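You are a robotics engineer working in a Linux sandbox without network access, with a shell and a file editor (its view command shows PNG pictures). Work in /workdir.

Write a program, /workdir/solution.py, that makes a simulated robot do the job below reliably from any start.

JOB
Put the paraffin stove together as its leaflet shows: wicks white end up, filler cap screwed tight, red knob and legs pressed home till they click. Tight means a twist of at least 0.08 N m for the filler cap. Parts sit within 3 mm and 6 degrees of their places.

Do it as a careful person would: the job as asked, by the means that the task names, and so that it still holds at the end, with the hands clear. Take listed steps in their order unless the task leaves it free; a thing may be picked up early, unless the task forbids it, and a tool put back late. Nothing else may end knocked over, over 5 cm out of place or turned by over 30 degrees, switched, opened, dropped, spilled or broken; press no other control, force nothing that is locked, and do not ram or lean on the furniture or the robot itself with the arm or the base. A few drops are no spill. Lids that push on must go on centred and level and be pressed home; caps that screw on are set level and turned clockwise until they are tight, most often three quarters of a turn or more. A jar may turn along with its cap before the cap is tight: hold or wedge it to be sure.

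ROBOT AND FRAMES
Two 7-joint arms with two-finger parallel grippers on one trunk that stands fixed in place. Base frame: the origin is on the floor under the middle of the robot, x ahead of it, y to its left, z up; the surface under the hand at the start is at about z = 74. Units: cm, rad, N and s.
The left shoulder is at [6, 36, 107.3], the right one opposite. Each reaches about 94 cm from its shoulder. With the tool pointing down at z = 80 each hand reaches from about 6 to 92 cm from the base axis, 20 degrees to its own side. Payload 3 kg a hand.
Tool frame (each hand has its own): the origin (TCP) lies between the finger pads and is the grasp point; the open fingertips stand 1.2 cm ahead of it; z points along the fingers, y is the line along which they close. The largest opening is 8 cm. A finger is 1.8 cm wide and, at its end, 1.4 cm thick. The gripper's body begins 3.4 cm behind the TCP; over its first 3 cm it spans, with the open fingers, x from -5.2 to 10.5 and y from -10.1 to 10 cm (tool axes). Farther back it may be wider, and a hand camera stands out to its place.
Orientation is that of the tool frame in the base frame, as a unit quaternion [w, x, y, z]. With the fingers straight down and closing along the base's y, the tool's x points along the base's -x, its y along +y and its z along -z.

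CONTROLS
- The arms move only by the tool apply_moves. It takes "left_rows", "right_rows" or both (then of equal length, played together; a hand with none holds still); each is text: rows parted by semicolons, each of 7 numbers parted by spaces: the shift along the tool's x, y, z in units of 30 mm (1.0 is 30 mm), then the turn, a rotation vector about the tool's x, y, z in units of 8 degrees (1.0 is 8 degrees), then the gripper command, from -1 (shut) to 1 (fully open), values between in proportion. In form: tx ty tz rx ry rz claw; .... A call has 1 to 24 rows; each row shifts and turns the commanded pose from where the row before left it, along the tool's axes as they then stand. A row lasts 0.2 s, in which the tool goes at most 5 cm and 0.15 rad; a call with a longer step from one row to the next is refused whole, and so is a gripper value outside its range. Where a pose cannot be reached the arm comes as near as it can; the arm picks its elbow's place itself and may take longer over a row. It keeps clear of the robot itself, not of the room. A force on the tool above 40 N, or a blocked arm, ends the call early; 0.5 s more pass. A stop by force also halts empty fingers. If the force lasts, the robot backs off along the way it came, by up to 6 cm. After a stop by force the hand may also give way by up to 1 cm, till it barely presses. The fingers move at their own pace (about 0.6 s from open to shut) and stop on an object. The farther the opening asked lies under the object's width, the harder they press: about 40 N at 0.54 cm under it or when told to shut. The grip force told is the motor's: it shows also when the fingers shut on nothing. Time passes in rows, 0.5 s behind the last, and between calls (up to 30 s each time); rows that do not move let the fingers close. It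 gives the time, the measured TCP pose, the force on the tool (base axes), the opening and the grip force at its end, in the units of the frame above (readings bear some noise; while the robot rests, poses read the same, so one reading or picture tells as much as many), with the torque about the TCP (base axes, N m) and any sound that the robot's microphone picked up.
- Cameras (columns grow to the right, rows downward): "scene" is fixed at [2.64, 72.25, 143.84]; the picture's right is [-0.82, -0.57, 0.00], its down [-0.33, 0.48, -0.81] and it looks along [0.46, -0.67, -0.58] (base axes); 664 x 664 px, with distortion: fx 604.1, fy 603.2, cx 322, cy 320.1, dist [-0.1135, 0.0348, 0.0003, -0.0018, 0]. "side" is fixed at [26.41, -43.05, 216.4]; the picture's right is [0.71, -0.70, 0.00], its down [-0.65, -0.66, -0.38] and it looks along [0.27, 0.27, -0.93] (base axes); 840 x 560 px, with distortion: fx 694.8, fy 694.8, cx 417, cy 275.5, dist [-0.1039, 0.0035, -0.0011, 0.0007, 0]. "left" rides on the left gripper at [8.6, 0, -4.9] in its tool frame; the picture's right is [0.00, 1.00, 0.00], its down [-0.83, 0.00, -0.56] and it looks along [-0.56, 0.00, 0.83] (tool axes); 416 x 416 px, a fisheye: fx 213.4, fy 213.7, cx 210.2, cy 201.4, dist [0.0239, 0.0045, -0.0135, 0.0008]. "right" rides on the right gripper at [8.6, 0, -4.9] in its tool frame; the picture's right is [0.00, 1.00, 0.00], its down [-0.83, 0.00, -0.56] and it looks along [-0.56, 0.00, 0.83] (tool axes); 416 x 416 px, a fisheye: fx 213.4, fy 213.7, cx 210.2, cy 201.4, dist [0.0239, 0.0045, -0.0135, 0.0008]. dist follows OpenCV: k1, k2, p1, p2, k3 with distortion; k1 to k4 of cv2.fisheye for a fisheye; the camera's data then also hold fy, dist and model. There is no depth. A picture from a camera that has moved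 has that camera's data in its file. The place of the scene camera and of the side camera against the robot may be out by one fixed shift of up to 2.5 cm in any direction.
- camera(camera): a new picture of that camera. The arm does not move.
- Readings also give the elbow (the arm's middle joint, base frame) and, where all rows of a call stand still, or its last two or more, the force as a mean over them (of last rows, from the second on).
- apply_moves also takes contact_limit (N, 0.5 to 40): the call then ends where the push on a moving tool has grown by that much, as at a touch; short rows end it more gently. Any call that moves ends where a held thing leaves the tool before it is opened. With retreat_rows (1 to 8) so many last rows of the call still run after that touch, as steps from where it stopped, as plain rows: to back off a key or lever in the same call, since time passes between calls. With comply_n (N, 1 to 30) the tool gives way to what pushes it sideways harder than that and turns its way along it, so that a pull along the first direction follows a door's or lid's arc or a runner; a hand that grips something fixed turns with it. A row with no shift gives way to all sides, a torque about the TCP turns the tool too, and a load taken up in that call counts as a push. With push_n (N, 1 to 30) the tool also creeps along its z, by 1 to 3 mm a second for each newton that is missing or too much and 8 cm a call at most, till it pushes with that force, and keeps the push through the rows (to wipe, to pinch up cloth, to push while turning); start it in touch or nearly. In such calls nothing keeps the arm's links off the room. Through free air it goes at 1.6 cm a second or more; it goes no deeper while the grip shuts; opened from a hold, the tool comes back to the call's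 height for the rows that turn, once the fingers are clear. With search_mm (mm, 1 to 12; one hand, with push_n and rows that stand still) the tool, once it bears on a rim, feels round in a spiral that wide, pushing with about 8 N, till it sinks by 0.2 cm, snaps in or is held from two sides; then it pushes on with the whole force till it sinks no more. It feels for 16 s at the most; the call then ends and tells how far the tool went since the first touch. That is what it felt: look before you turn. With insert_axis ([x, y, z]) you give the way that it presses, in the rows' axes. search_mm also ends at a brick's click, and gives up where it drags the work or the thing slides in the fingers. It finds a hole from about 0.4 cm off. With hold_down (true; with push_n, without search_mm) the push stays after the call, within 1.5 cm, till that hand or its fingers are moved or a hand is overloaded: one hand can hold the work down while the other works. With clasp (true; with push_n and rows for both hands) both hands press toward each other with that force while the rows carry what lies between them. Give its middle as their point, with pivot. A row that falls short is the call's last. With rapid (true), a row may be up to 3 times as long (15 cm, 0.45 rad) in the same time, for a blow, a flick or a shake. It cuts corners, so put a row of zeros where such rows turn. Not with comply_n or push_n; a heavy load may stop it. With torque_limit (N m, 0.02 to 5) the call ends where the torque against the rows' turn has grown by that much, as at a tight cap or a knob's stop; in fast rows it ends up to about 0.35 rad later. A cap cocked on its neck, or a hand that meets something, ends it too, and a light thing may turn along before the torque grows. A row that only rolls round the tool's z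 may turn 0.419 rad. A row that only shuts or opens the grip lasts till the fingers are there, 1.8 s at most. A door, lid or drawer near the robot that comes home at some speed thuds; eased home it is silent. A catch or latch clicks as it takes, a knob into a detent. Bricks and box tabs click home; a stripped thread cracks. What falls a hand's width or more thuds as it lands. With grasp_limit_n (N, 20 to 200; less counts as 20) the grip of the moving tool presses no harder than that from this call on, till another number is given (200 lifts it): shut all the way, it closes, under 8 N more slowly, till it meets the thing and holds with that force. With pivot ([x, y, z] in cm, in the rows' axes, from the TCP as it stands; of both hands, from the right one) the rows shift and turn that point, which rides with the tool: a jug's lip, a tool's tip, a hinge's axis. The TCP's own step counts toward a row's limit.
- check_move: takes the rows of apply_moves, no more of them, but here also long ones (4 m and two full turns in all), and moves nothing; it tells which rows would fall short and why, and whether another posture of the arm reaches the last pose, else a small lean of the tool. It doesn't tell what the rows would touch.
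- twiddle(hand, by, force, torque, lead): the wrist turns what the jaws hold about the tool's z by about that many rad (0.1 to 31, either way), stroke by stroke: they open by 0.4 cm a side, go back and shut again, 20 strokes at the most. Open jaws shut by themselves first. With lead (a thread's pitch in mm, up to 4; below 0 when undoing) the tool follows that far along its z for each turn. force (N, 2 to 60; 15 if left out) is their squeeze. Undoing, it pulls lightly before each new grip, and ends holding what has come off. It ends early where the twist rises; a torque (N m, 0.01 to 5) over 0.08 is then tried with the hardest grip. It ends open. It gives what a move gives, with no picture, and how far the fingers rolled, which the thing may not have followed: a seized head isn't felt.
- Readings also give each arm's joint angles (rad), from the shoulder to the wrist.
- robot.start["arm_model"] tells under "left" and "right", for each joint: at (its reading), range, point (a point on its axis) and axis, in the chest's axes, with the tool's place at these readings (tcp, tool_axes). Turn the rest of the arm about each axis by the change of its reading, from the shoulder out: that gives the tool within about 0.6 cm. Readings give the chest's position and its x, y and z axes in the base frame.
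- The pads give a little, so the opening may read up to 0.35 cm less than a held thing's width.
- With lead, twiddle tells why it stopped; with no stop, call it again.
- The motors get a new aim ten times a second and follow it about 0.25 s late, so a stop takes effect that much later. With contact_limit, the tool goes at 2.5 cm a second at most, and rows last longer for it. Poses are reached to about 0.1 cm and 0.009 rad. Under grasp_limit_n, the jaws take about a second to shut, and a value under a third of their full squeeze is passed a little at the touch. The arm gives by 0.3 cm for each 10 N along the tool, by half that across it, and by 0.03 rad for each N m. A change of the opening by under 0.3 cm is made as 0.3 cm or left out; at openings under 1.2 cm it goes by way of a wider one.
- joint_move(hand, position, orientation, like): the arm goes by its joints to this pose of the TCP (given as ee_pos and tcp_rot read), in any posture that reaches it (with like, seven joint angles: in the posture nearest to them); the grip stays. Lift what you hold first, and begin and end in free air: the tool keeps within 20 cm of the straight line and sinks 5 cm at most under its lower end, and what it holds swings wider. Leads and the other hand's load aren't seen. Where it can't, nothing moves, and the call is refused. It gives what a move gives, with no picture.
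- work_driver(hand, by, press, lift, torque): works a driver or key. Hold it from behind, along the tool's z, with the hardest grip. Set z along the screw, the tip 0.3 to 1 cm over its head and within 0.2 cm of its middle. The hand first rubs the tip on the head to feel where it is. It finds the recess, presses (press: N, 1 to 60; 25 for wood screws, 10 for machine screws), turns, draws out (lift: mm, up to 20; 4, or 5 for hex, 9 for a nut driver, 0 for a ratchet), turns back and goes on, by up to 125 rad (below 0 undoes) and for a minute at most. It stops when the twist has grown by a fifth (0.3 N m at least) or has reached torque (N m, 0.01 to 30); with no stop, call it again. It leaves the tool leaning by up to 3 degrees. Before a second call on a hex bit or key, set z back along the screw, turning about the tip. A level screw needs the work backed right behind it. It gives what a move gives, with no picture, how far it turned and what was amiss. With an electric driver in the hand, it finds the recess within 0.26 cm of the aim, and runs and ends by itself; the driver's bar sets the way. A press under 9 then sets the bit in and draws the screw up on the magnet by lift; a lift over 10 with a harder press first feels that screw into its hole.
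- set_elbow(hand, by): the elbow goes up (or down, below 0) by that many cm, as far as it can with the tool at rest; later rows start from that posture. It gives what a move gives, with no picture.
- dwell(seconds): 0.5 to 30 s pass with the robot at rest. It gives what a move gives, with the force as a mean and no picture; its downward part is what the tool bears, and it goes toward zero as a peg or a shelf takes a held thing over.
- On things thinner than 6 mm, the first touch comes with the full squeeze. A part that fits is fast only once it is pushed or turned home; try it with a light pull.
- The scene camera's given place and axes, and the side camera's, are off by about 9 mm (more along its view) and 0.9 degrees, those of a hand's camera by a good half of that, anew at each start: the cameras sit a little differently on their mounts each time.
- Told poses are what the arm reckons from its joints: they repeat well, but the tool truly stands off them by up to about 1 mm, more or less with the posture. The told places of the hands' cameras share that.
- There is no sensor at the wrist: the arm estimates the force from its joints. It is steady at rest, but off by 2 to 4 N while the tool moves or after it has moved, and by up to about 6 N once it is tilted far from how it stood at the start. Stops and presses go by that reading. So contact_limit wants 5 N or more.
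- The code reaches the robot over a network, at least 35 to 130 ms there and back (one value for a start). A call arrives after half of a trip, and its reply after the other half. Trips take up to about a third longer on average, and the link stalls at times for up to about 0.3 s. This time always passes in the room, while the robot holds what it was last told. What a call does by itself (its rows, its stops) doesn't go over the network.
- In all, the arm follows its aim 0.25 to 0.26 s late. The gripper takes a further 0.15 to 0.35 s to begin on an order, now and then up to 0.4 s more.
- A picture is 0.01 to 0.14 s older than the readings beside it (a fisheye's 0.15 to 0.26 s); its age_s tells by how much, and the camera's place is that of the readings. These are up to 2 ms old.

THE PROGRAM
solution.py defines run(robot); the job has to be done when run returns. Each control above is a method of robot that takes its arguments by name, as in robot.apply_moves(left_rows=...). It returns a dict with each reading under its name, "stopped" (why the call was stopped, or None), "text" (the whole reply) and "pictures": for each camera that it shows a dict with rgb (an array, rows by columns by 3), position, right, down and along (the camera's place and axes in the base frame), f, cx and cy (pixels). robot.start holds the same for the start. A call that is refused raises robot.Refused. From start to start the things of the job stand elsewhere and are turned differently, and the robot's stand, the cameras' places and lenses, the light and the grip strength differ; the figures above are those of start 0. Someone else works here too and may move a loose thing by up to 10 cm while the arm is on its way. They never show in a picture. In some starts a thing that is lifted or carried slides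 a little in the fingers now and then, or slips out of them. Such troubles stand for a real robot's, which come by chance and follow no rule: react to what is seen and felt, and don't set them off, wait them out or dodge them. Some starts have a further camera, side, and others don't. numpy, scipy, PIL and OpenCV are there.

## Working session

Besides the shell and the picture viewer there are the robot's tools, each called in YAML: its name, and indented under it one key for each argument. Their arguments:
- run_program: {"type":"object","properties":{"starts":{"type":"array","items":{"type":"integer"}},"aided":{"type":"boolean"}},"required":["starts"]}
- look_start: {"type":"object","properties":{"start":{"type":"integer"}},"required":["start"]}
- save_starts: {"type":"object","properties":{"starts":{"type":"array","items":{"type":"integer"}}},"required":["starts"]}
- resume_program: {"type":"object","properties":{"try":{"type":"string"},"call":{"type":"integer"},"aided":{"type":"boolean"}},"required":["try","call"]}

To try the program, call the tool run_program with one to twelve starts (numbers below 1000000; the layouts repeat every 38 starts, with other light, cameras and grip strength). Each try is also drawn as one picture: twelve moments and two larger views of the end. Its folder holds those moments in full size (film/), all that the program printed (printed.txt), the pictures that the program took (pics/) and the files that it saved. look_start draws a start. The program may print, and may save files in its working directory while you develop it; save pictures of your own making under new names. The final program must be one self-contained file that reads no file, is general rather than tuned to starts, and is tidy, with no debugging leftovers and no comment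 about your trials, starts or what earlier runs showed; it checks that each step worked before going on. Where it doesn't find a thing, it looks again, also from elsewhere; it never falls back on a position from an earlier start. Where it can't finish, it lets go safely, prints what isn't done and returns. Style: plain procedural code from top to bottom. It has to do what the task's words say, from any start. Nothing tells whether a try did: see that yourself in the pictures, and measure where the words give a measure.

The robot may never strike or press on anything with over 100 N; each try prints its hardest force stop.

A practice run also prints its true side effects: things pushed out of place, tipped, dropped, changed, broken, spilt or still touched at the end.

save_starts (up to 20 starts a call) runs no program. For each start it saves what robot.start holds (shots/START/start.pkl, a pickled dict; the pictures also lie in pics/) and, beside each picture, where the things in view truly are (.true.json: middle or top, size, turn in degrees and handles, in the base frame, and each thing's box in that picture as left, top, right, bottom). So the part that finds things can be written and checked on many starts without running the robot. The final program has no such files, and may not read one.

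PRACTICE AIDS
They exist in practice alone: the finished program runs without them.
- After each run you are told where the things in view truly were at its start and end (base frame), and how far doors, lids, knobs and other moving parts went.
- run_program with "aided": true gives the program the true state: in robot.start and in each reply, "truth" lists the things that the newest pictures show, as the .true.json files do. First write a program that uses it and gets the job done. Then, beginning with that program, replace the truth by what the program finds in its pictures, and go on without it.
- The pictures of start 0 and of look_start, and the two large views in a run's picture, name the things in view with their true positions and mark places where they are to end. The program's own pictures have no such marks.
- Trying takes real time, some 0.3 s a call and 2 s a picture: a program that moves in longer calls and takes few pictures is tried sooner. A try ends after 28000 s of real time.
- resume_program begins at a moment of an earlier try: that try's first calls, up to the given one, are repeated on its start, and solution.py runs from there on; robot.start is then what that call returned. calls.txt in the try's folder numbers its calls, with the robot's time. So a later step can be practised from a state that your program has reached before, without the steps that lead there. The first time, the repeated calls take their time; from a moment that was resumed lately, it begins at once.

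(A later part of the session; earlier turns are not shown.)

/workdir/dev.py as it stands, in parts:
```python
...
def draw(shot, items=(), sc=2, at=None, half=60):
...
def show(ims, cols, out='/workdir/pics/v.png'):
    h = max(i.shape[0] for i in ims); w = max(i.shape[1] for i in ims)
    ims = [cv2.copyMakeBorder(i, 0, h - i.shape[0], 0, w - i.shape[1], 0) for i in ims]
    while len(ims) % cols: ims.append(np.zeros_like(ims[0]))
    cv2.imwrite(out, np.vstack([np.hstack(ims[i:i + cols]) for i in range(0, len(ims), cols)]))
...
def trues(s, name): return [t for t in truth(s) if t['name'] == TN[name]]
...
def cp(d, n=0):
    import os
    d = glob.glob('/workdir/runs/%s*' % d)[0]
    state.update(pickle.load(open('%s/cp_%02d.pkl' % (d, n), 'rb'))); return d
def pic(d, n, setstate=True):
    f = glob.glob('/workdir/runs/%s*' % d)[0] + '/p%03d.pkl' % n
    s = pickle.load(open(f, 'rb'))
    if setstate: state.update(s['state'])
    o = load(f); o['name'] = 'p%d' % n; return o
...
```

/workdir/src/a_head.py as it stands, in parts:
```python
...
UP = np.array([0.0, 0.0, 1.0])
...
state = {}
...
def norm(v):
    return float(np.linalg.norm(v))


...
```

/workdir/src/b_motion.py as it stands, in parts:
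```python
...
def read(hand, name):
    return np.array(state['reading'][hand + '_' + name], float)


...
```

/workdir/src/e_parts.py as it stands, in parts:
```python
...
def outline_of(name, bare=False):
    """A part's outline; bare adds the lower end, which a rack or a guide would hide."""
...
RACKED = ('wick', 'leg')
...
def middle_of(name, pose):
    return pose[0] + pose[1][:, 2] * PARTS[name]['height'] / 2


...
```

```bash
cd /workdir && python3 sm.py 021 16
```

```text
== 021_start0 done 8
  116 p23 rest: PLAN ('rest', array([46.89, 11.63, 75.2 ])) left cost 1.18 src [43.87 36.14 74.42] tilt 0.44 grip [0. 0. 2.5] lean 0.00 yaws -0.21 -1.05 stretch 25.5 39.8
  124 p24 rest: pick filler cap [44.41 36.05 74.42] shift [ 0.54 -0.09 0. ] 0.71
  312 p32 filler: home [-0.01 -0.01 -0.05] 0.005 0.72
  336 p36 red kn: TROUBLE (('red knob', 0),) the left hand did not get to its place left hand out of reach, approached as far as the arm can: row 2 (row 2: joint 6 at its end (1 is at the 
  614 p70 wick: pick wick [ 45.75 -22.74 75.2 ] shift [ 0.02 -0.32 -0. ] 0.65
  656 p75 wick: pick wick [ 50.47 -26.42 75.2 ] shift [-0.05 0.23 0. ] 0.2
  656 p75 wick: TROUBLE (('wick', 6),) the wick is not where it was
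  679 p79 wick: pick wick [ 50.3 -26.15 75.19] shift [-0.26 0.48 0. ] 0.27
  679 p79 wick: TROUBLE (('wick', 6),) the wick is not where it was
  751 p93 wick: pick wick [ 50.36 -26.39 75.2 ] shift [-0.2 0.21 0. ] 0.2
  751 p93 wick: TROUBLE (('wick', 6),) the wick is not where it was
== 021_start4 done 17
  264 p28 filler: home [-0.02 -0.02 -0.07] 0.004 0.89
  280 p32 filler: end -1 0.0 0.049 0.3
  280 p32 filler: end -1 1.85 0.178 0.0
  287 p33 filler: end 1 0.0 0.177 0.0
  287 p33 filler: end 1 1.85 0.245 0.3
  287 p33 rest: PLAN ('rest', array([49.67, 13.77, 75.2 ])) left cost 2.93 src [44.83 23.98 75.32] tilt 1.57 grip [0.77 0. 1.51] lean 1.30 yaws -0.04 -3.14 stretch 28.7 34.4
  452 p50 wick: spy over [([62.7, -5.1, 85.9], 0)] thought [62.66 -5.35 85.81] [([59.1, -3.7, 79.1], -91.0)]
  488 p55 wick: spy over [([62.8, -2.2, 85.9], 1)] thought [62.74 -2.42 85.87] [([59.1, -3.7, 79.1], -91.0)]
  525 p60 wick: spy over [([60.6, 0.0, 85.9], 1)] thought [60.62 -0.22 85.84] [([59.1, -3.7, 79.1], -91.0)]
  599 p70 wick: spy over [([55.5, -2.0, 85.9], 1)] thought [55.47 -2.24 85.83] [([59.1, -3.7, 79.1], -91.0)]
  814 p102 heat s: pick heat shield [ 76.56 -43.88 74.89] shift [ 0.29 0.14 -0. ] 0.42
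== 021_start17 done 17
  110 p20 : NOTE socket 1.92
  173 p29 rest: PLAN ('rest', array([56.82, 8.2 , 75.2 ])) right cost 3.86 src [57.95 14.6 75.2 ] tilt 0.00 grip [-0.38 0. 2.4 ] lean 0.50 yaws 1.44 0.17 stretch 58.3 52.7
  251 p36 filler: spy over [([76.7, 3.9, 83.1], 1)] thought [76.62 3.65 83.06] [([71.6, -5.0, 79.1], 100.0)]
  376 p38 filler: home [-0.03 -0.04 -0.07] 0.015 0.68
  448 p47 wick: pick wick [ 62.81 -26.43 75.2 ] shift [-0.01 0.34 -0. ] 0.43
  890 p106 heat s: pick heat shield [ 77.98 -50.21 75.29] shift [ 0.31 0.17 -0. ] 0.33
== 021_start20 done 17
  117 p23 rest: PLAN ('rest', array([57.02, 7.49, 75.2 ])) left cost 1.36 src [52.93 9.97 74.74] tilt 0.54 grip [0. 0. 2.15] lean 0.00 yaws -2.95 -1.22 stretch 39.4 50.5
  395 p45 filler: home [-0.02 -0.03 -0.14] 0.005 0.87
  618 p74 wick: pick wick [ 60.21 -35.75 75.2 ] shift [ 0.15 0.1 -0. ] 0.44
  697 p84 wick: pick wick [ 60.27 -39.72 75.2 ] shift [0.39 0.11 0. ] 0.44
  944 p118 leg: pick leg [ 85.34 -31.42 74. ] shift [-0.49 -0.73 -0. ] 0.07
  944 p118 leg: TROUBLE (('leg', 0),) the leg is not where it was
  992 p125 leg: pick leg [58.51 18.28 75.2 ] shift [-0.03 0.43 -0. ] 0.84
  1014 p127 leg: spy over [([69.8, -19.0, 89.2], 3)] thought [ 69.71 -18.79 89.23] [([65.5, -10.6, 79.1], -93.0)]
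  1036 p129 leg: home [0.1 0.08 0.26] 0.014 0.66
```

```bash
cd /workdir && cat dev.py | head -90; grep -E "p(3[3-9]|7[0-9]|8[0-9]|9[0-9]) " runs/021_start0/log.txt | cut -c1-260
```

```text
import pickle, glob, json, sys, time
for _f in sorted(glob.glob('/workdir/src/[a-z]_*.py')): exec(compile(open(_f).read(), _f, 'exec'))
np.set_printoptions(precision=3, suppress=True, linewidth=160)
state.update(done=set(), mount={h: np.zeros(6) for h in SIDE}, balance={h: np.ones(3, np.float32) for h in SIDE})
def load(f, setstate=False):
    s = pickle.load(open(f, 'rb'))
    h = s['hand']; q = Rotation.from_matrix(s['tool'][1]).as_quat()
    state['reading'] = {h + '_tcp_rot': [q[3], *q[:3]], h + '_ee_pos': s['tool'][0], h + '_opening': s['gap']}
    pic = dict(rgb=s['raw'], position=s['eye'], right=s['axes'][:, 0], down=s['axes'][:, 1], along=s['axes'][:, 2], f=s['focus'][0], fy=s['focus'][1], cx=s['centre'][0], cy=s['centre'][1], dist=s['lens'])
    if setstate:
        state['mount'] = dict(s['mount']); state['done'] = set(s['done'])
        if s['tank'] is not None: state['tank'] = s['tank']
    o = make_shot(h, pic); o['raw'] = s['raw']; o['truth'] = s.get('truth'); o['name'] = f.split('/')[-1][:-4]; o['extra'] = s.get('extra'); return o
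def truth(s):
    T = {}
    for f in sorted(glob.glob(f'/workdir/shots/{s % 38}/pics/*.true.json')):
        for t in json.load(open(f))['things']: T[(t['name'], tuple(t['centre']))] = t
    return list(T.values())
def draw(shot, items=(), sc=2, at=None, half=60):
    im = cv2.resize(np.ascontiguousarray(shot['raw'][:, :, ::-1]), None, fx=sc, fy=sc, interpolation=cv2.INTER_CUBIC)
    for outline, (p, R) in items:
        for c in outline((camera(shot)[0] - p) @ R):
            for u in project(shot, p + c[2] @ R.T): cv2.circle(im, tuple((((u + 0.5) * sc - 0.5) * 16).astype(int)), 12, (255, 0, 255), -1, cv2.LINE_AA, 4)
    if at is not None:
        u = project(shot, at) * sc; im = cv2.getRectSubPix(im, (int(2 * half * sc), int(2 * half * sc)), (float(u[0]), float(u[1])))
    cv2.putText(im, shot['name'], (4, 14), 0, 0.45, (0, 255, 255), 1)
    return im
def show(ims, cols, out='/workdir/pics/v.png'):
    h = max(i.shape[0] for i in ims); w = max(i.shape[1] for i in ims)
    ims = [cv2.copyMakeBorder(i, 0, h - i.shape[0], 0, w - i.shape[1], 0) for i in ims]
    while len(ims) % cols: ims.append(np.zeros_like(ims[0]))
    cv2.imwrite(out, np.vstack([np.hstack(ims[i:i + cols]) for i in range(0, len(ims), cols)]))
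def dataset(s, run='008', fresh=False):
    """per-hand calibration; returns cal+survey shots"""
    import os
    d = f'/workdir/runs/{run}_start{s}'; cache = f'/tmp/cal_{run}_{s}.pkl'
    state['mount'] = {h: np.zeros(6) for h in SIDE}; state['done'] = set(); state['tanks'] = {}
    state['balance'] = {h: np.ones(3, np.float32) for h in SIDE}
    if os.path.exists(cache) and not fresh: state.update(pickle.load(open(cache, 'rb')))
    else:
        for h in SIDE:
            cal = [load(f'{d}/cal_{h}{k}.pkl') for k in range(5)]
            c, sc = tank_middle(cal[:1]); yaw = tank_yaw(cal[:1], c)
            state['tank'], q = fit(cal, tank_outline, (at_height(c, BOARD), turn(UP * yaw)), [2, 2, 0.02, 0.001, 0.001, 0.1], (16, 12, 8, 6, 4, 3, 2, 2, 2), mount=True)
            state['tanks'][h] = state['tank']; state['q_' + h] = (round(sc, 2), round(q, 2))
            state['balance'][h] = white_balance(cal, state['tank'][0])
        pickle.dump({k: state[k] for k in ('mount', 'tanks', 'tank', 'balance')}, open(cache, 'wb'))
    return [load(f'{d}/cal_{h}0.pkl') for h in SIDE] + [load(f'{d}/sv_{h}{k}.pkl') for h in SIDE for k in range(3)]
STARTS = (0, 4, 5, 8, 13, 14, 16, 18, 20, 23, 28)
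TN = {'filler cap': 'filler cap', 'wick': 'wick', 'leg': 'stove leg', 'inner sleeve': 'inner flame sleeve', 'outer sleeve': 'outer flame sleeve', 'heat shield': 'heat shield', 'pan support': 'pan support', 'red knob': 'xx'}
FN = {'filler cap': 'cap', 'wick': 'wicks', 'leg': 'legs', 'inner sleeve': 'inner', 'outer sleeve': 'outer', 'heat shield': 'shield', 'pan support': 'pan', 'red knob': 'knob'}
def trues(s, name): return [t for t in truth(s) if t['name'] == TN[name]]
def scene(s):
    import os
    shots = dataset(s); c = f'/tmp/board_{s}.pkl'
    if not os.path.exists(c):
        state['board'], q = find_board(shots); pickle.dump((state['board'], find_leaflet(shots)[1:]), open(c, 'wb'))
    state['board'], state['leaflet'] = pickle.load(open(c, 'rb'))
    return shots
def note(*a): print(*a)
def spy(*a): pass
def cp(d, n=0):
    import os
    d = glob.glob('/workdir/runs/%s*' % d)[0]
    state.update(pickle.load(open('%s/cp_%02d.pkl' % (d, n), 'rb'))); return d
def pic(d, n, setstate=True):
    f = glob.glob('/workdir/runs/%s*' % d)[0] + '/p%03d.pkl' % n
    s = pickle.load(open(f, 'rb'))
    if setstate: state.update(s['state'])
    o = load(f); o['name'] = 'p%d' % n; return o
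def fake_robot():
    global in_reach
    in_reach = lambda hand, poses: all(stretch(hand, p) < 71.6 for p in poses)
def tell_plan(item, source, plan):
    c, hand, grip, pk, pt = plan
    note('PLAN', item, hand, 'cost %.2f' % c, 'src', source[0].round(1), 'tilt %.2f' % tilt_of(source), 'grip', grip[0].round(1), 'lean %.2f' % angle(-UP, grip[1][:, 2]),
         'yaws %.2f %.2f' % (yaw_and_lean(hand, pk)[0], yaw_and_lean(hand, pt)[0]), 'stretch %.1f %.1f' % (stretch(hand, pk), stretch(hand, pt)))
 325 p35 stock red knob [44.38, 28.87, 75.2] t0.00 q0.56 s0.61;
 325 p35 PLAN ('red knob', 0) left cost 2.58 src [44.38 28.87 75.2 ] tilt 0.00 grip [-0.22  0.    2.09] lean 0.50 yaws 0.18 0.30 stretch 26.7 51.2
 332 p36 pick red knob [44.43 28.94 75.2 ] shift [0.05 0.07 0.  ] 0.62
 336 p36 TROUBLE (('red knob', 0),) the left hand did not get to its place left hand out of reach, approached as far as the arm can: row 2 (row 2: joint 6 at its end (1 is at the shoulder); short by 0.6 cm and 0.0 rad)
 355 p39 stock red knob [44.39, 28.86, 75.2] t0.00 q0.53 s0.60;
 355 p39 PLAN ('red knob', 0) left cost 2.56 src [44.39 28.86 75.2 ] tilt 0.00 grip [-0.22  0.    2.09] lean 0.50 yaws 0.06 0.30 stretch 26.6 51.2
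 614 p70 pick wick [ 45.75 -22.74  75.2 ] shift [ 0.02 -0.32 -0.  ] 0.65
 621 p70 grip 0.89
 632 p72 held [-0.02 -0.01  0.01] [ 0.   -0.01  0.  ] 0.64
 632 p72 tank [68.95  7.35 75.19] shift [ 0.    0.04 -0.04] -0.0024 0.79
 637 p72   spy over [([67.3, 4.0, 85.7], 1)] thought [67.31  3.81 85.8 ] [([68.9, 7.3, 79.1], -3.0)]
 638 p72 touch [-0.01 -0.02  1.39]
 640 p72 search {} [-0.03 -0.07  0.32] 
 648 p74 tank [68.95  7.35 75.2 ] shift [0.   0.01 0.01] -0.0011 0.71
 648 p74 home [-0.   -0.02  0.02] 0.01 0.6
 648 p74   spy end [([67.3, 3.8, 83.9], 0)] thought  [([68.9, 7.3, 79.1], -3.0)]
 648 p74 checkpoint 8
 648 p74 PLAN ('wick', 6) right cost 1.59 src [ 50.52 -26.65  75.2 ] tilt 0.00 grip [0.  0.  4.2] lean 0.00 yaws 2.56 0.65 stretch 37.4 66.7
 656 p75 pick wick [ 50.47 -26.42  75.2 ] shift [-0.05  0.23  0.  ] 0.2
 656 p75 TROUBLE (('wick', 6),) the wick is not where it was 
 674 p78 stock wick [45.56, -26.4, 75.2] t0.00 q0.77 s0.74; [61.39, -23.72, 75.2] t0.00 q0.14 s0.46;
 674 p78 PLAN ('wick', 6) right cost 1.57 src [ 50.56 -26.63  75.19] tilt 0.00 grip [0.  0.  4.2] lean 0.00 yaws 2.48 0.65 stretch 37.4 66.7
 679 p79 pick wick [ 50.3  -26.15  75.19] shift [-0.26  0.48  0.  ] 0.27
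 679 p79 TROUBLE (('wick', 6),) the wick is not where it was 
 725 p89 stock wick [50.54, -26.6, 75.19] t0.00 q0.72 s0.94; [83.53, -37.83, 74.0] t0.00 q0.13 s0.52;
 725 p89 stock inner sleeve [83.11, -32.09, 76.82] t1.57 q0.42 s0.54; [38.68, 17.12, 74.0] t0.00 q0.11 s0.38;
 725 p89 stock outer sleeve [68.49, -16.42, 75.21] t0.00 q0.86 s0.48;
 725 p89 stock heat shield [60.39, -33.17, 75.21] t0.00 q0.54 s0.47; [78.11, -55.07, 74.0] t0.00 q0.08 s0.34;
 725 p89 stock leg [48.72, 30.97, 75.2] t0.00 q0.82 s1.69; [83.98, -20.23, 74.0] t0.00 q0.10 s1.41;
 725 p89 stock pan support [69.59, 34.34, 75.22] t0.00 q0.77 s0.59;
 745 p92 stock wick [45.57, -26.39, 75.2] t0.00 q0.77 s0.72; [61.96, -23.61, 75.2] t0.00 q0.13 s0.47;
 745 p92 PLAN ('wick', 6) right cost 1.44 src [ 50.56 -26.6   75.2 ] tilt 0.00 grip [0.  0.  4.2] lean 0.00 yaws 2.53 0.65 stretch 37.4 66.7
 751 p93 pick wick [ 50.36 -26.39  75.2 ] shift [-0.2   0.21  0.  ] 0.2
 751 p93 TROUBLE (('wick', 6),) the wick is not where it was 
```

```bash
cd /workdir && cat > /tmp/a.py <<'E'
exec(open('/workdir/dev.py').read())
ims=[]
for n in (70,75,79,93):
    s=pic('021_start0',n)
    o=[(outline_of('wick'),p) for p in state['loose']['wick']]
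    src=min(state['loose']['wick'],key=lambda p:norm(p[0]-s['tool'][0]))
    ims.append(draw(s,[],4,src[0]+UP*2.5,55)); ims.append(draw(s,o,4,src[0]+UP*2.5,55))
show(ims,4)
E
python3 /tmp/a.py
```

```text
(no output)
```

View /workdir/pics/v.png

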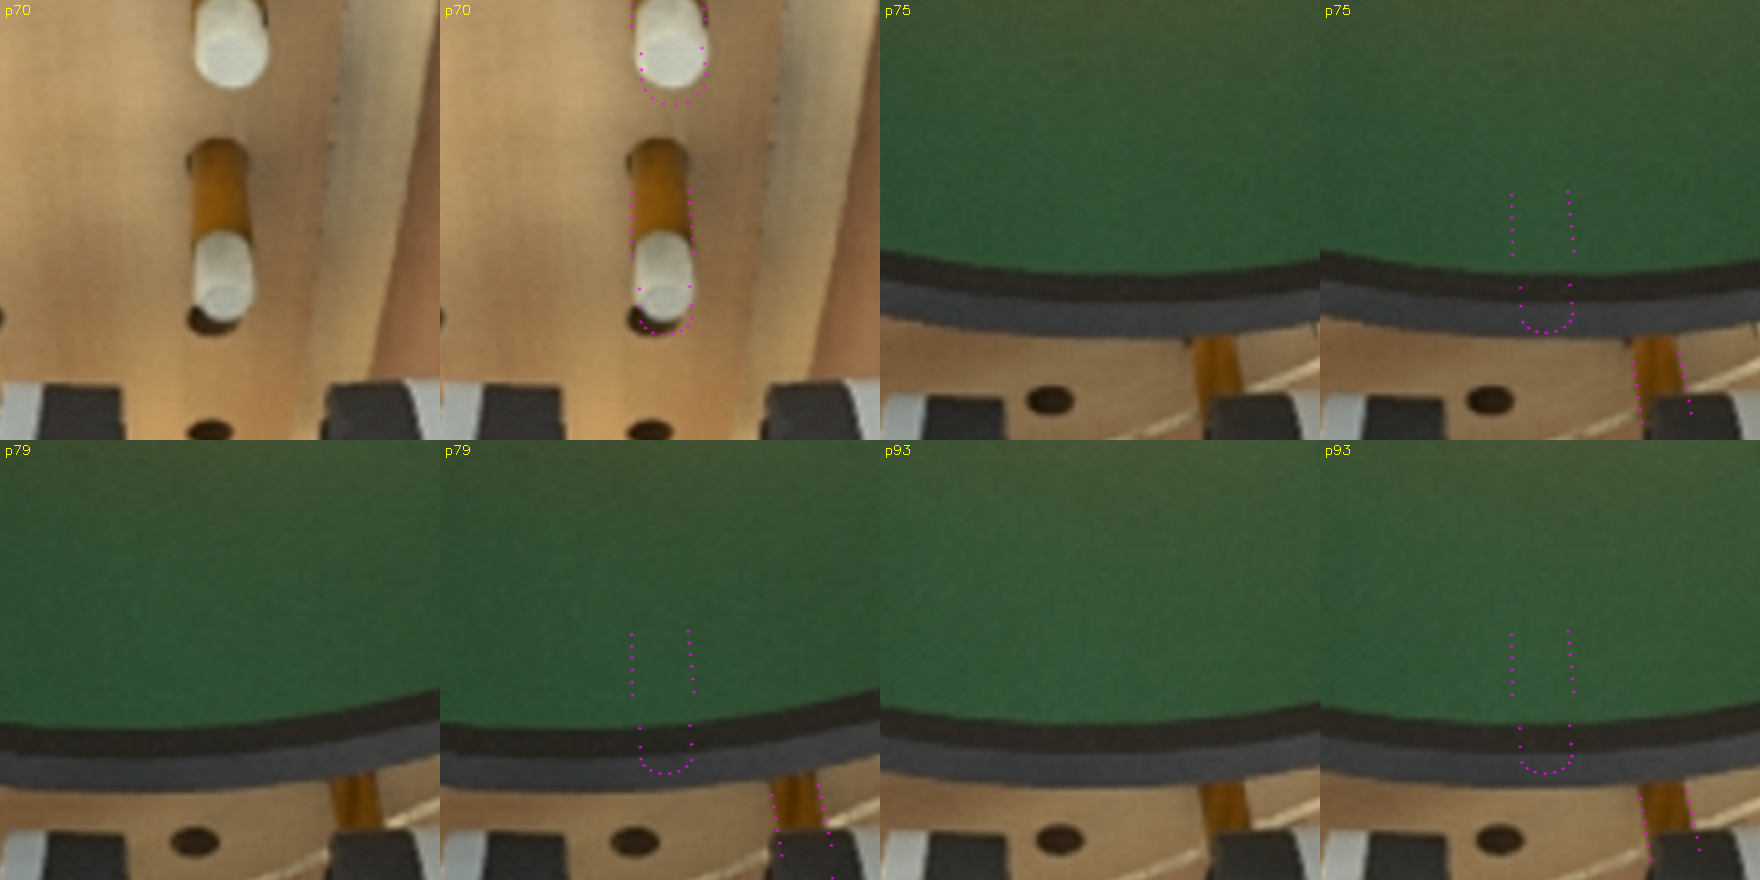

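```bash
cd /workdir && grep -E "stock leg|p11[6-9]|p12[0-5]" runs/021_start20/log.txt | cut -c1-220; cat > /tmp/a.py <<'E'
exec(open('/workdir/dev.py').read())
# survey accuracy for racked parts
import re
for d in sorted(glob.glob('/workdir/runs/02[01]_*')):
    s=int(d.split('start')[-1]); cp(d.split('/')[-1],0)
    out=[]
    for name in RACKED:
        T=np.array([t['centre'] for t in trues(s,name)])
        E=np.array([(T-middle_of(name,p))[np.linalg.norm(T-middle_of(name,p),axis=1).argmin()] for p in state['loose'][name]])
        E=E[np.linalg.norm(E,axis=1)<1]
        out+= [name,len(E),E.mean(0).round(2),np.abs(E).max(0).round(2)]
    print(s,*out, [p[0].round(0)[:2] for p in state['loose']['leg']])
E
python3 /tmp/a.py
```

```text
  89 p20 stock leg [58.81, 23.33, 75.2] t0.00 q0.92 s1.24; [86.95, -30.54, 74.0] t0.00 q0.20 s1.33;
 214 p37 stock leg [85.83, -30.69, 74.0] t0.00 q0.27 s1.26; [94.65, -43.88, 74.0] t0.00 q0.11 s1.60;
 938 p117 tank [ 65.47 -10.57  75.21] shift [-0.04  0.04 -0.02] 0.0006 0.65
 938 p117 home [-0.04  0.13 -0.02] 0.016 0.7
 938 p117   spy end [([65.5, -10.6, 86.3], 0)] thought  [([65.5, -10.6, 79.1], -93.0)]
 938 p117 checkpoint 13
 938 p117 PLAN ('leg', 0) right cost 1.73 src [ 85.83 -30.69  74.  ] tilt 0.00 grip [ 0.   0.  10.3] lean 0.15 yaws 0.16 2.04 stretch 68.3 58.0
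 944 p118 pick leg [ 85.34 -31.42  74.  ] shift [-0.49 -0.73 -0.  ] 0.07
 944 p118 TROUBLE (('leg', 0),) the leg is not where it was 
 958 p121 stock leg [97.17, -30.88, 74.0] t0.00 q0.18 s0.83; [97.31, -20.58, 74.0] t0.00 q0.16 s0.83;
 980 p124 stock leg [58.54, 17.85, 75.2] t0.00 q0.95 s1.24; [67.41, 18.47, 75.2] t0.00 q0.19 s1.07;
 984 p124 PLAN ('leg', 0) right cost 0.85 src [58.54 17.85 75.2 ] tilt 0.00 grip [ 0.   0.  10.3] lean 0.00 yaws 1.57 1.87 stretch 66.4 57.3
 992 p125 pick leg [58.51 18.28 75.2 ] shift [-0.03  0.43 -0.  ] 0.84
 999 p125 grip 1.11
0 wick 8 [ 0.    0.03 -0.05] [0.02 0.06 0.05] leg 2 [-0.05  0.09  0.  ] [0.07 0.11 0.  ] [array([49., 36.]), array([49., 31.]), array([49., 42.])]
1 wick 8 [-0.02  0.11 -0.05] [0.06 0.14 0.05] leg 2 [0.03 0.03 0.  ] [0.06 0.03 0.  ] [array([52., 25.]), array([52., 36.]), array([52., 31.])]
14 wick 8 [ 0.06  0.07 -0.05] [0.1  0.09 0.05] leg 2 [0.09 0.03 0.  ] [0.11 0.04 0.  ] [array([52., 42.]), array([52., 31.]), array([52., 37.])]
20 wick 8 [-0.    0.04 -0.05] [0.05 0.07 0.05] leg 1 [0.09 0.03 0.  ] [0.09 0.03 0.  ] [array([59., 18.]), array([59., 29.]), array([66., 25.])]
28 wick 8 [-0.1   0.05 -0.05] [0.14 0.09 0.05] leg 2 [0.1  0.05 0.  ] [0.12 0.06 0.  ] [array([52., 35.]), array([52., 41.]), array([52., 30.])]
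4 wick 8 [ 0.03  0.09 -0.05] [0.06 0.12 0.05] leg 2 [0.06 0.02 0.  ] [0.1  0.02 0.  ] [array([51., 35.]), array([51., 30.]), array([51., 24.])]
0 wick 8 [-0.02  0.04 -0.05] [0.05 0.07 0.05] leg 2 [-0.06  0.05  0.  ] [0.09 0.07 0.  ] [array([49., 36.]), array([49., 31.]), array([49., 42.])]
17 wick 8 [ 0.07  0.07 -0.05] [0.12 0.08 0.05] leg 2 [-0.04  0.14  0.  ] [0.04 0.14 0.  ] [array([57., 30.]), array([58., 19.]), array([58., 24.])]
20 wick 8 [ 0.    0.04 -0.05] [0.04 0.07 0.05] leg 2 [0.09 0.01 0.  ] [0.09 0.05 0.  ] [array([59., 18.]), array([59., 29.]), array([59., 23.])]
4 wick 8 [ 0.05  0.09 -0.05] [0.08 0.12 0.05] leg 2 [0.08 0.01 0.  ] [0.12 0.01 0.  ] [array([51., 35.]), array([51., 24.]), array([51., 30.])]
```

```bash
cd /workdir && cat > st.py <<'E'
import sys,glob,re,numpy as np,collections
np.set_printoptions(precision=2,suppress=True,linewidth=200)
def nums(t): return [float(v) for v in re.findall(r'-?\d+\.?\d*(?:e-?\d+)?',t)]
key=sys.argv[1]; S=collections.defaultdict(list)
for pat in sys.argv[2:]:
  for d in glob.glob('/workdir/runs/%s*'%pat):
    cur=''
    for l in open(d+'/log.txt'):
        m=re.match(r'\s*(\d+) (p\d+) (.*)',l)
        if not m: continue
        b=m.group(3).strip()
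        if b.startswith('PLAN'): cur=re.search(r"\('([a-z ]+)'",b).group(1)
        if b.startswith(key):
            if 'shift' in b: b=b.split('shift')[1]
            elif key in('tank',): continue
            S[cur].append(nums(b))
for k,v in S.items():
    n=min(map(len,v)); v=np.array([r[:n] for r in v]); print('%-13s'%k,len(v),'min',v.min(0),'med',np.median(v,0),'max',v.max(0))
E
for k in home held tank touch; do echo $k; python3 st.py $k 020 021; done
```

```text
home
filler cap    9 min [-0.04 -0.13 -0.56  0.    0.68] med [-0.02 -0.06 -0.45  0.    0.89] max [ 0.   -0.01 -0.05  0.01  0.96]
red knob      7 min [-0.09  0.01  0.17  0.    0.79] med [-0.01  0.05  0.24  0.01  0.85] max [0.01 0.16 0.39 0.01 0.9 ]
wick          54 min [-0.08 -0.08 -0.05  0.    0.4 ] med [0.01 0.01 0.03 0.01 0.64] max [0.07 0.09 0.24 0.01 0.81]
inner sleeve  6 min [-0.08 -0.07 -0.01  0.    0.65] med [-0.03 -0.02  0.1   0.01  0.67] max [0.03 0.03 0.15 0.01 0.71]
outer sleeve  6 min [-0.09 -0.02  0.01  0.    0.72] med [-0.01  0.01  0.04  0.01  0.74] max [0.02 0.04 0.08 0.01 0.84]
heat shield   6 min [-0.06  0.13 -0.11  0.01  0.64] med [ 0.01  0.14 -0.06  0.01  0.69] max [ 0.1   0.2  -0.02  0.02  0.78]
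leg           18 min [-0.22 -0.14 -0.14  0.    0.25] med [-0.01  0.01 -0.04  0.01  0.64] max [0.21 0.2  0.26 0.02 0.95]
pan support   6 min [-0.11 -0.03 -0.03  0.    0.59] med [-0.01  0.01  0.    0.    0.67] max [0.04 0.11 0.12 0.01 0.7 ]
held
filler cap    9 min [-0.08 -0.02 -0.1   0.   -0.02  0.    0.82] med [ 0.01 -0.01 -0.03  0.   -0.01  0.    0.91] max [ 0.09  0.02  0.03  0.   -0.    0.    0.97]
red knob      7 min [-0.05 -0.   -0.13  0.   -0.03  0.    0.5 ] med [ 0.04  0.   -0.05  0.   -0.01  0.    0.81] max [0.1  0.01 0.06 0.   0.01 0.   1.  ]
wick          54 min [-0.02 -0.01 -0.03 -0.   -0.01 -0.    0.54] med [0.03 0.   0.03 0.   0.   0.   0.78] max [ 0.21  0.01  0.17 -0.    0.06 -0.    0.92]
inner sleeve  6 min [-0.06 -0.02 -0.13 -0.   -0.    0.    0.44] med [-0.02 -0.01 -0.07  0.    0.01  0.    0.58] max [ 0.05  0.02 -0.02 -0.    0.01  0.    0.77]
outer sleeve  6 min [-0.    0.   -0.11 -0.02 -0.01  0.01  0.85] med [ 0.01  0.02 -0.01 -0.01  0.    0.01  0.9 ] max [ 0.04  0.08  0.08 -0.    0.01  0.02  0.92]
heat shield   6 min [-0.03 -0.   -0.15 -0.02 -0.03 -0.02  0.44] med [-0.01  0.01 -0.07 -0.02 -0.01 -0.01  0.6 ] max [ 0.    0.03  0.07 -0.    0.01  0.    0.75]
leg           18 min [-0.05 -0.02 -0.06 -0.   -0.02 -0.    0.44] med [ 0.01  0.   -0.01  0.    0.01  0.    0.67] max [ 0.07  0.01  0.06 -0.    0.04 -0.    0.85]
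pan support   6 min [-0.08 -0.04 -0.09 -0.   -0.01  0.    0.62] med [-0.03 -0.01 -0.03  0.   -0.01  0.    0.64] max [ 0.    0.03  0.1  -0.    0.01  0.    0.68]
tank
filler cap    13 min [-0.18 -0.04 -0.05 -0.    0.65] med [ 0.02  0.02  0.02 -0.    0.79] max [0.04 0.1  0.06 0.01 0.85]
red knob      11 min [-0.09 -0.06 -0.05 -0.01  0.55] med [-0.01 -0.02  0.02 -0.    0.69] max [0.03 0.07 0.02 0.   0.81]
wick          84 min [-0.05 -0.11 -0.06 -0.    0.65] med [0.   0.   0.   0.   0.77] max [0.22 0.07 0.05 0.   0.87]
inner sleeve  9 min [-0.02 -0.04 -0.01 -0.    0.7 ] med [ 0.   -0.01  0.    0.    0.82] max [0.03 0.03 0.03 0.   0.85]
outer sleeve  9 min [-0.04 -0.04 -0.04 -0.    0.67] med [-0.01 -0.01  0.02 -0.    0.8 ] max [0.06 0.04 0.05 0.   0.86]
heat shield   9 min [-0.04 -0.04 -0.02 -0.    0.65] med [ 0.    0.   -0.01  0.    0.84] max [0.03 0.04 0.03 0.   0.88]
leg           27 min [-0.21 -0.16 -0.04 -0.02  0.55] med [ 0.   -0.01  0.   -0.    0.74] max [0.22 0.2  0.07 0.02 0.92]
pan support   9 min [-0.04 -0.1  -0.04 -0.    0.5 ] med [ 0.   -0.01  0.    0.    0.56] max [0.12 0.1  0.03 0.01 0.81]
touch
filler cap    9 min [-0.05 -0.05 -0.07] med [ 0.    0.   -0.01] max [0.04 0.02 0.03]
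red knob      7 min [-0.03 -0.06 -0.06] med [ 0.03 -0.01  0.25] max [1.15 0.07 0.41]
wick          54 min [-0.08 -0.08 -0.07] med [ 0.02 -0.01  0.04] max [1.19 0.08 1.39]
inner sleeve  6 min [-0.01 -0.05 -0.  ] med [0.01 0.01 0.06] max [0.06 0.02 0.12]
outer sleeve  6 min [-0.03 -0.03 -0.01] med [0.04 0.   0.04] max [0.11 0.02 0.16]
heat shield   6 min [0.02 0.01 0.04] med [0.04 0.03 0.1 ] max [0.18 0.08 0.18]
leg           18 min [-0.05 -0.1  -0.05] med [ 0.08 -0.01  0.05] max [2.04 0.03 1.6 ]
pan support   6 min [-0.03 -0.04 -0.05] med [ 0.    0.   -0.01] max [0.14 0.03 0.06]
```

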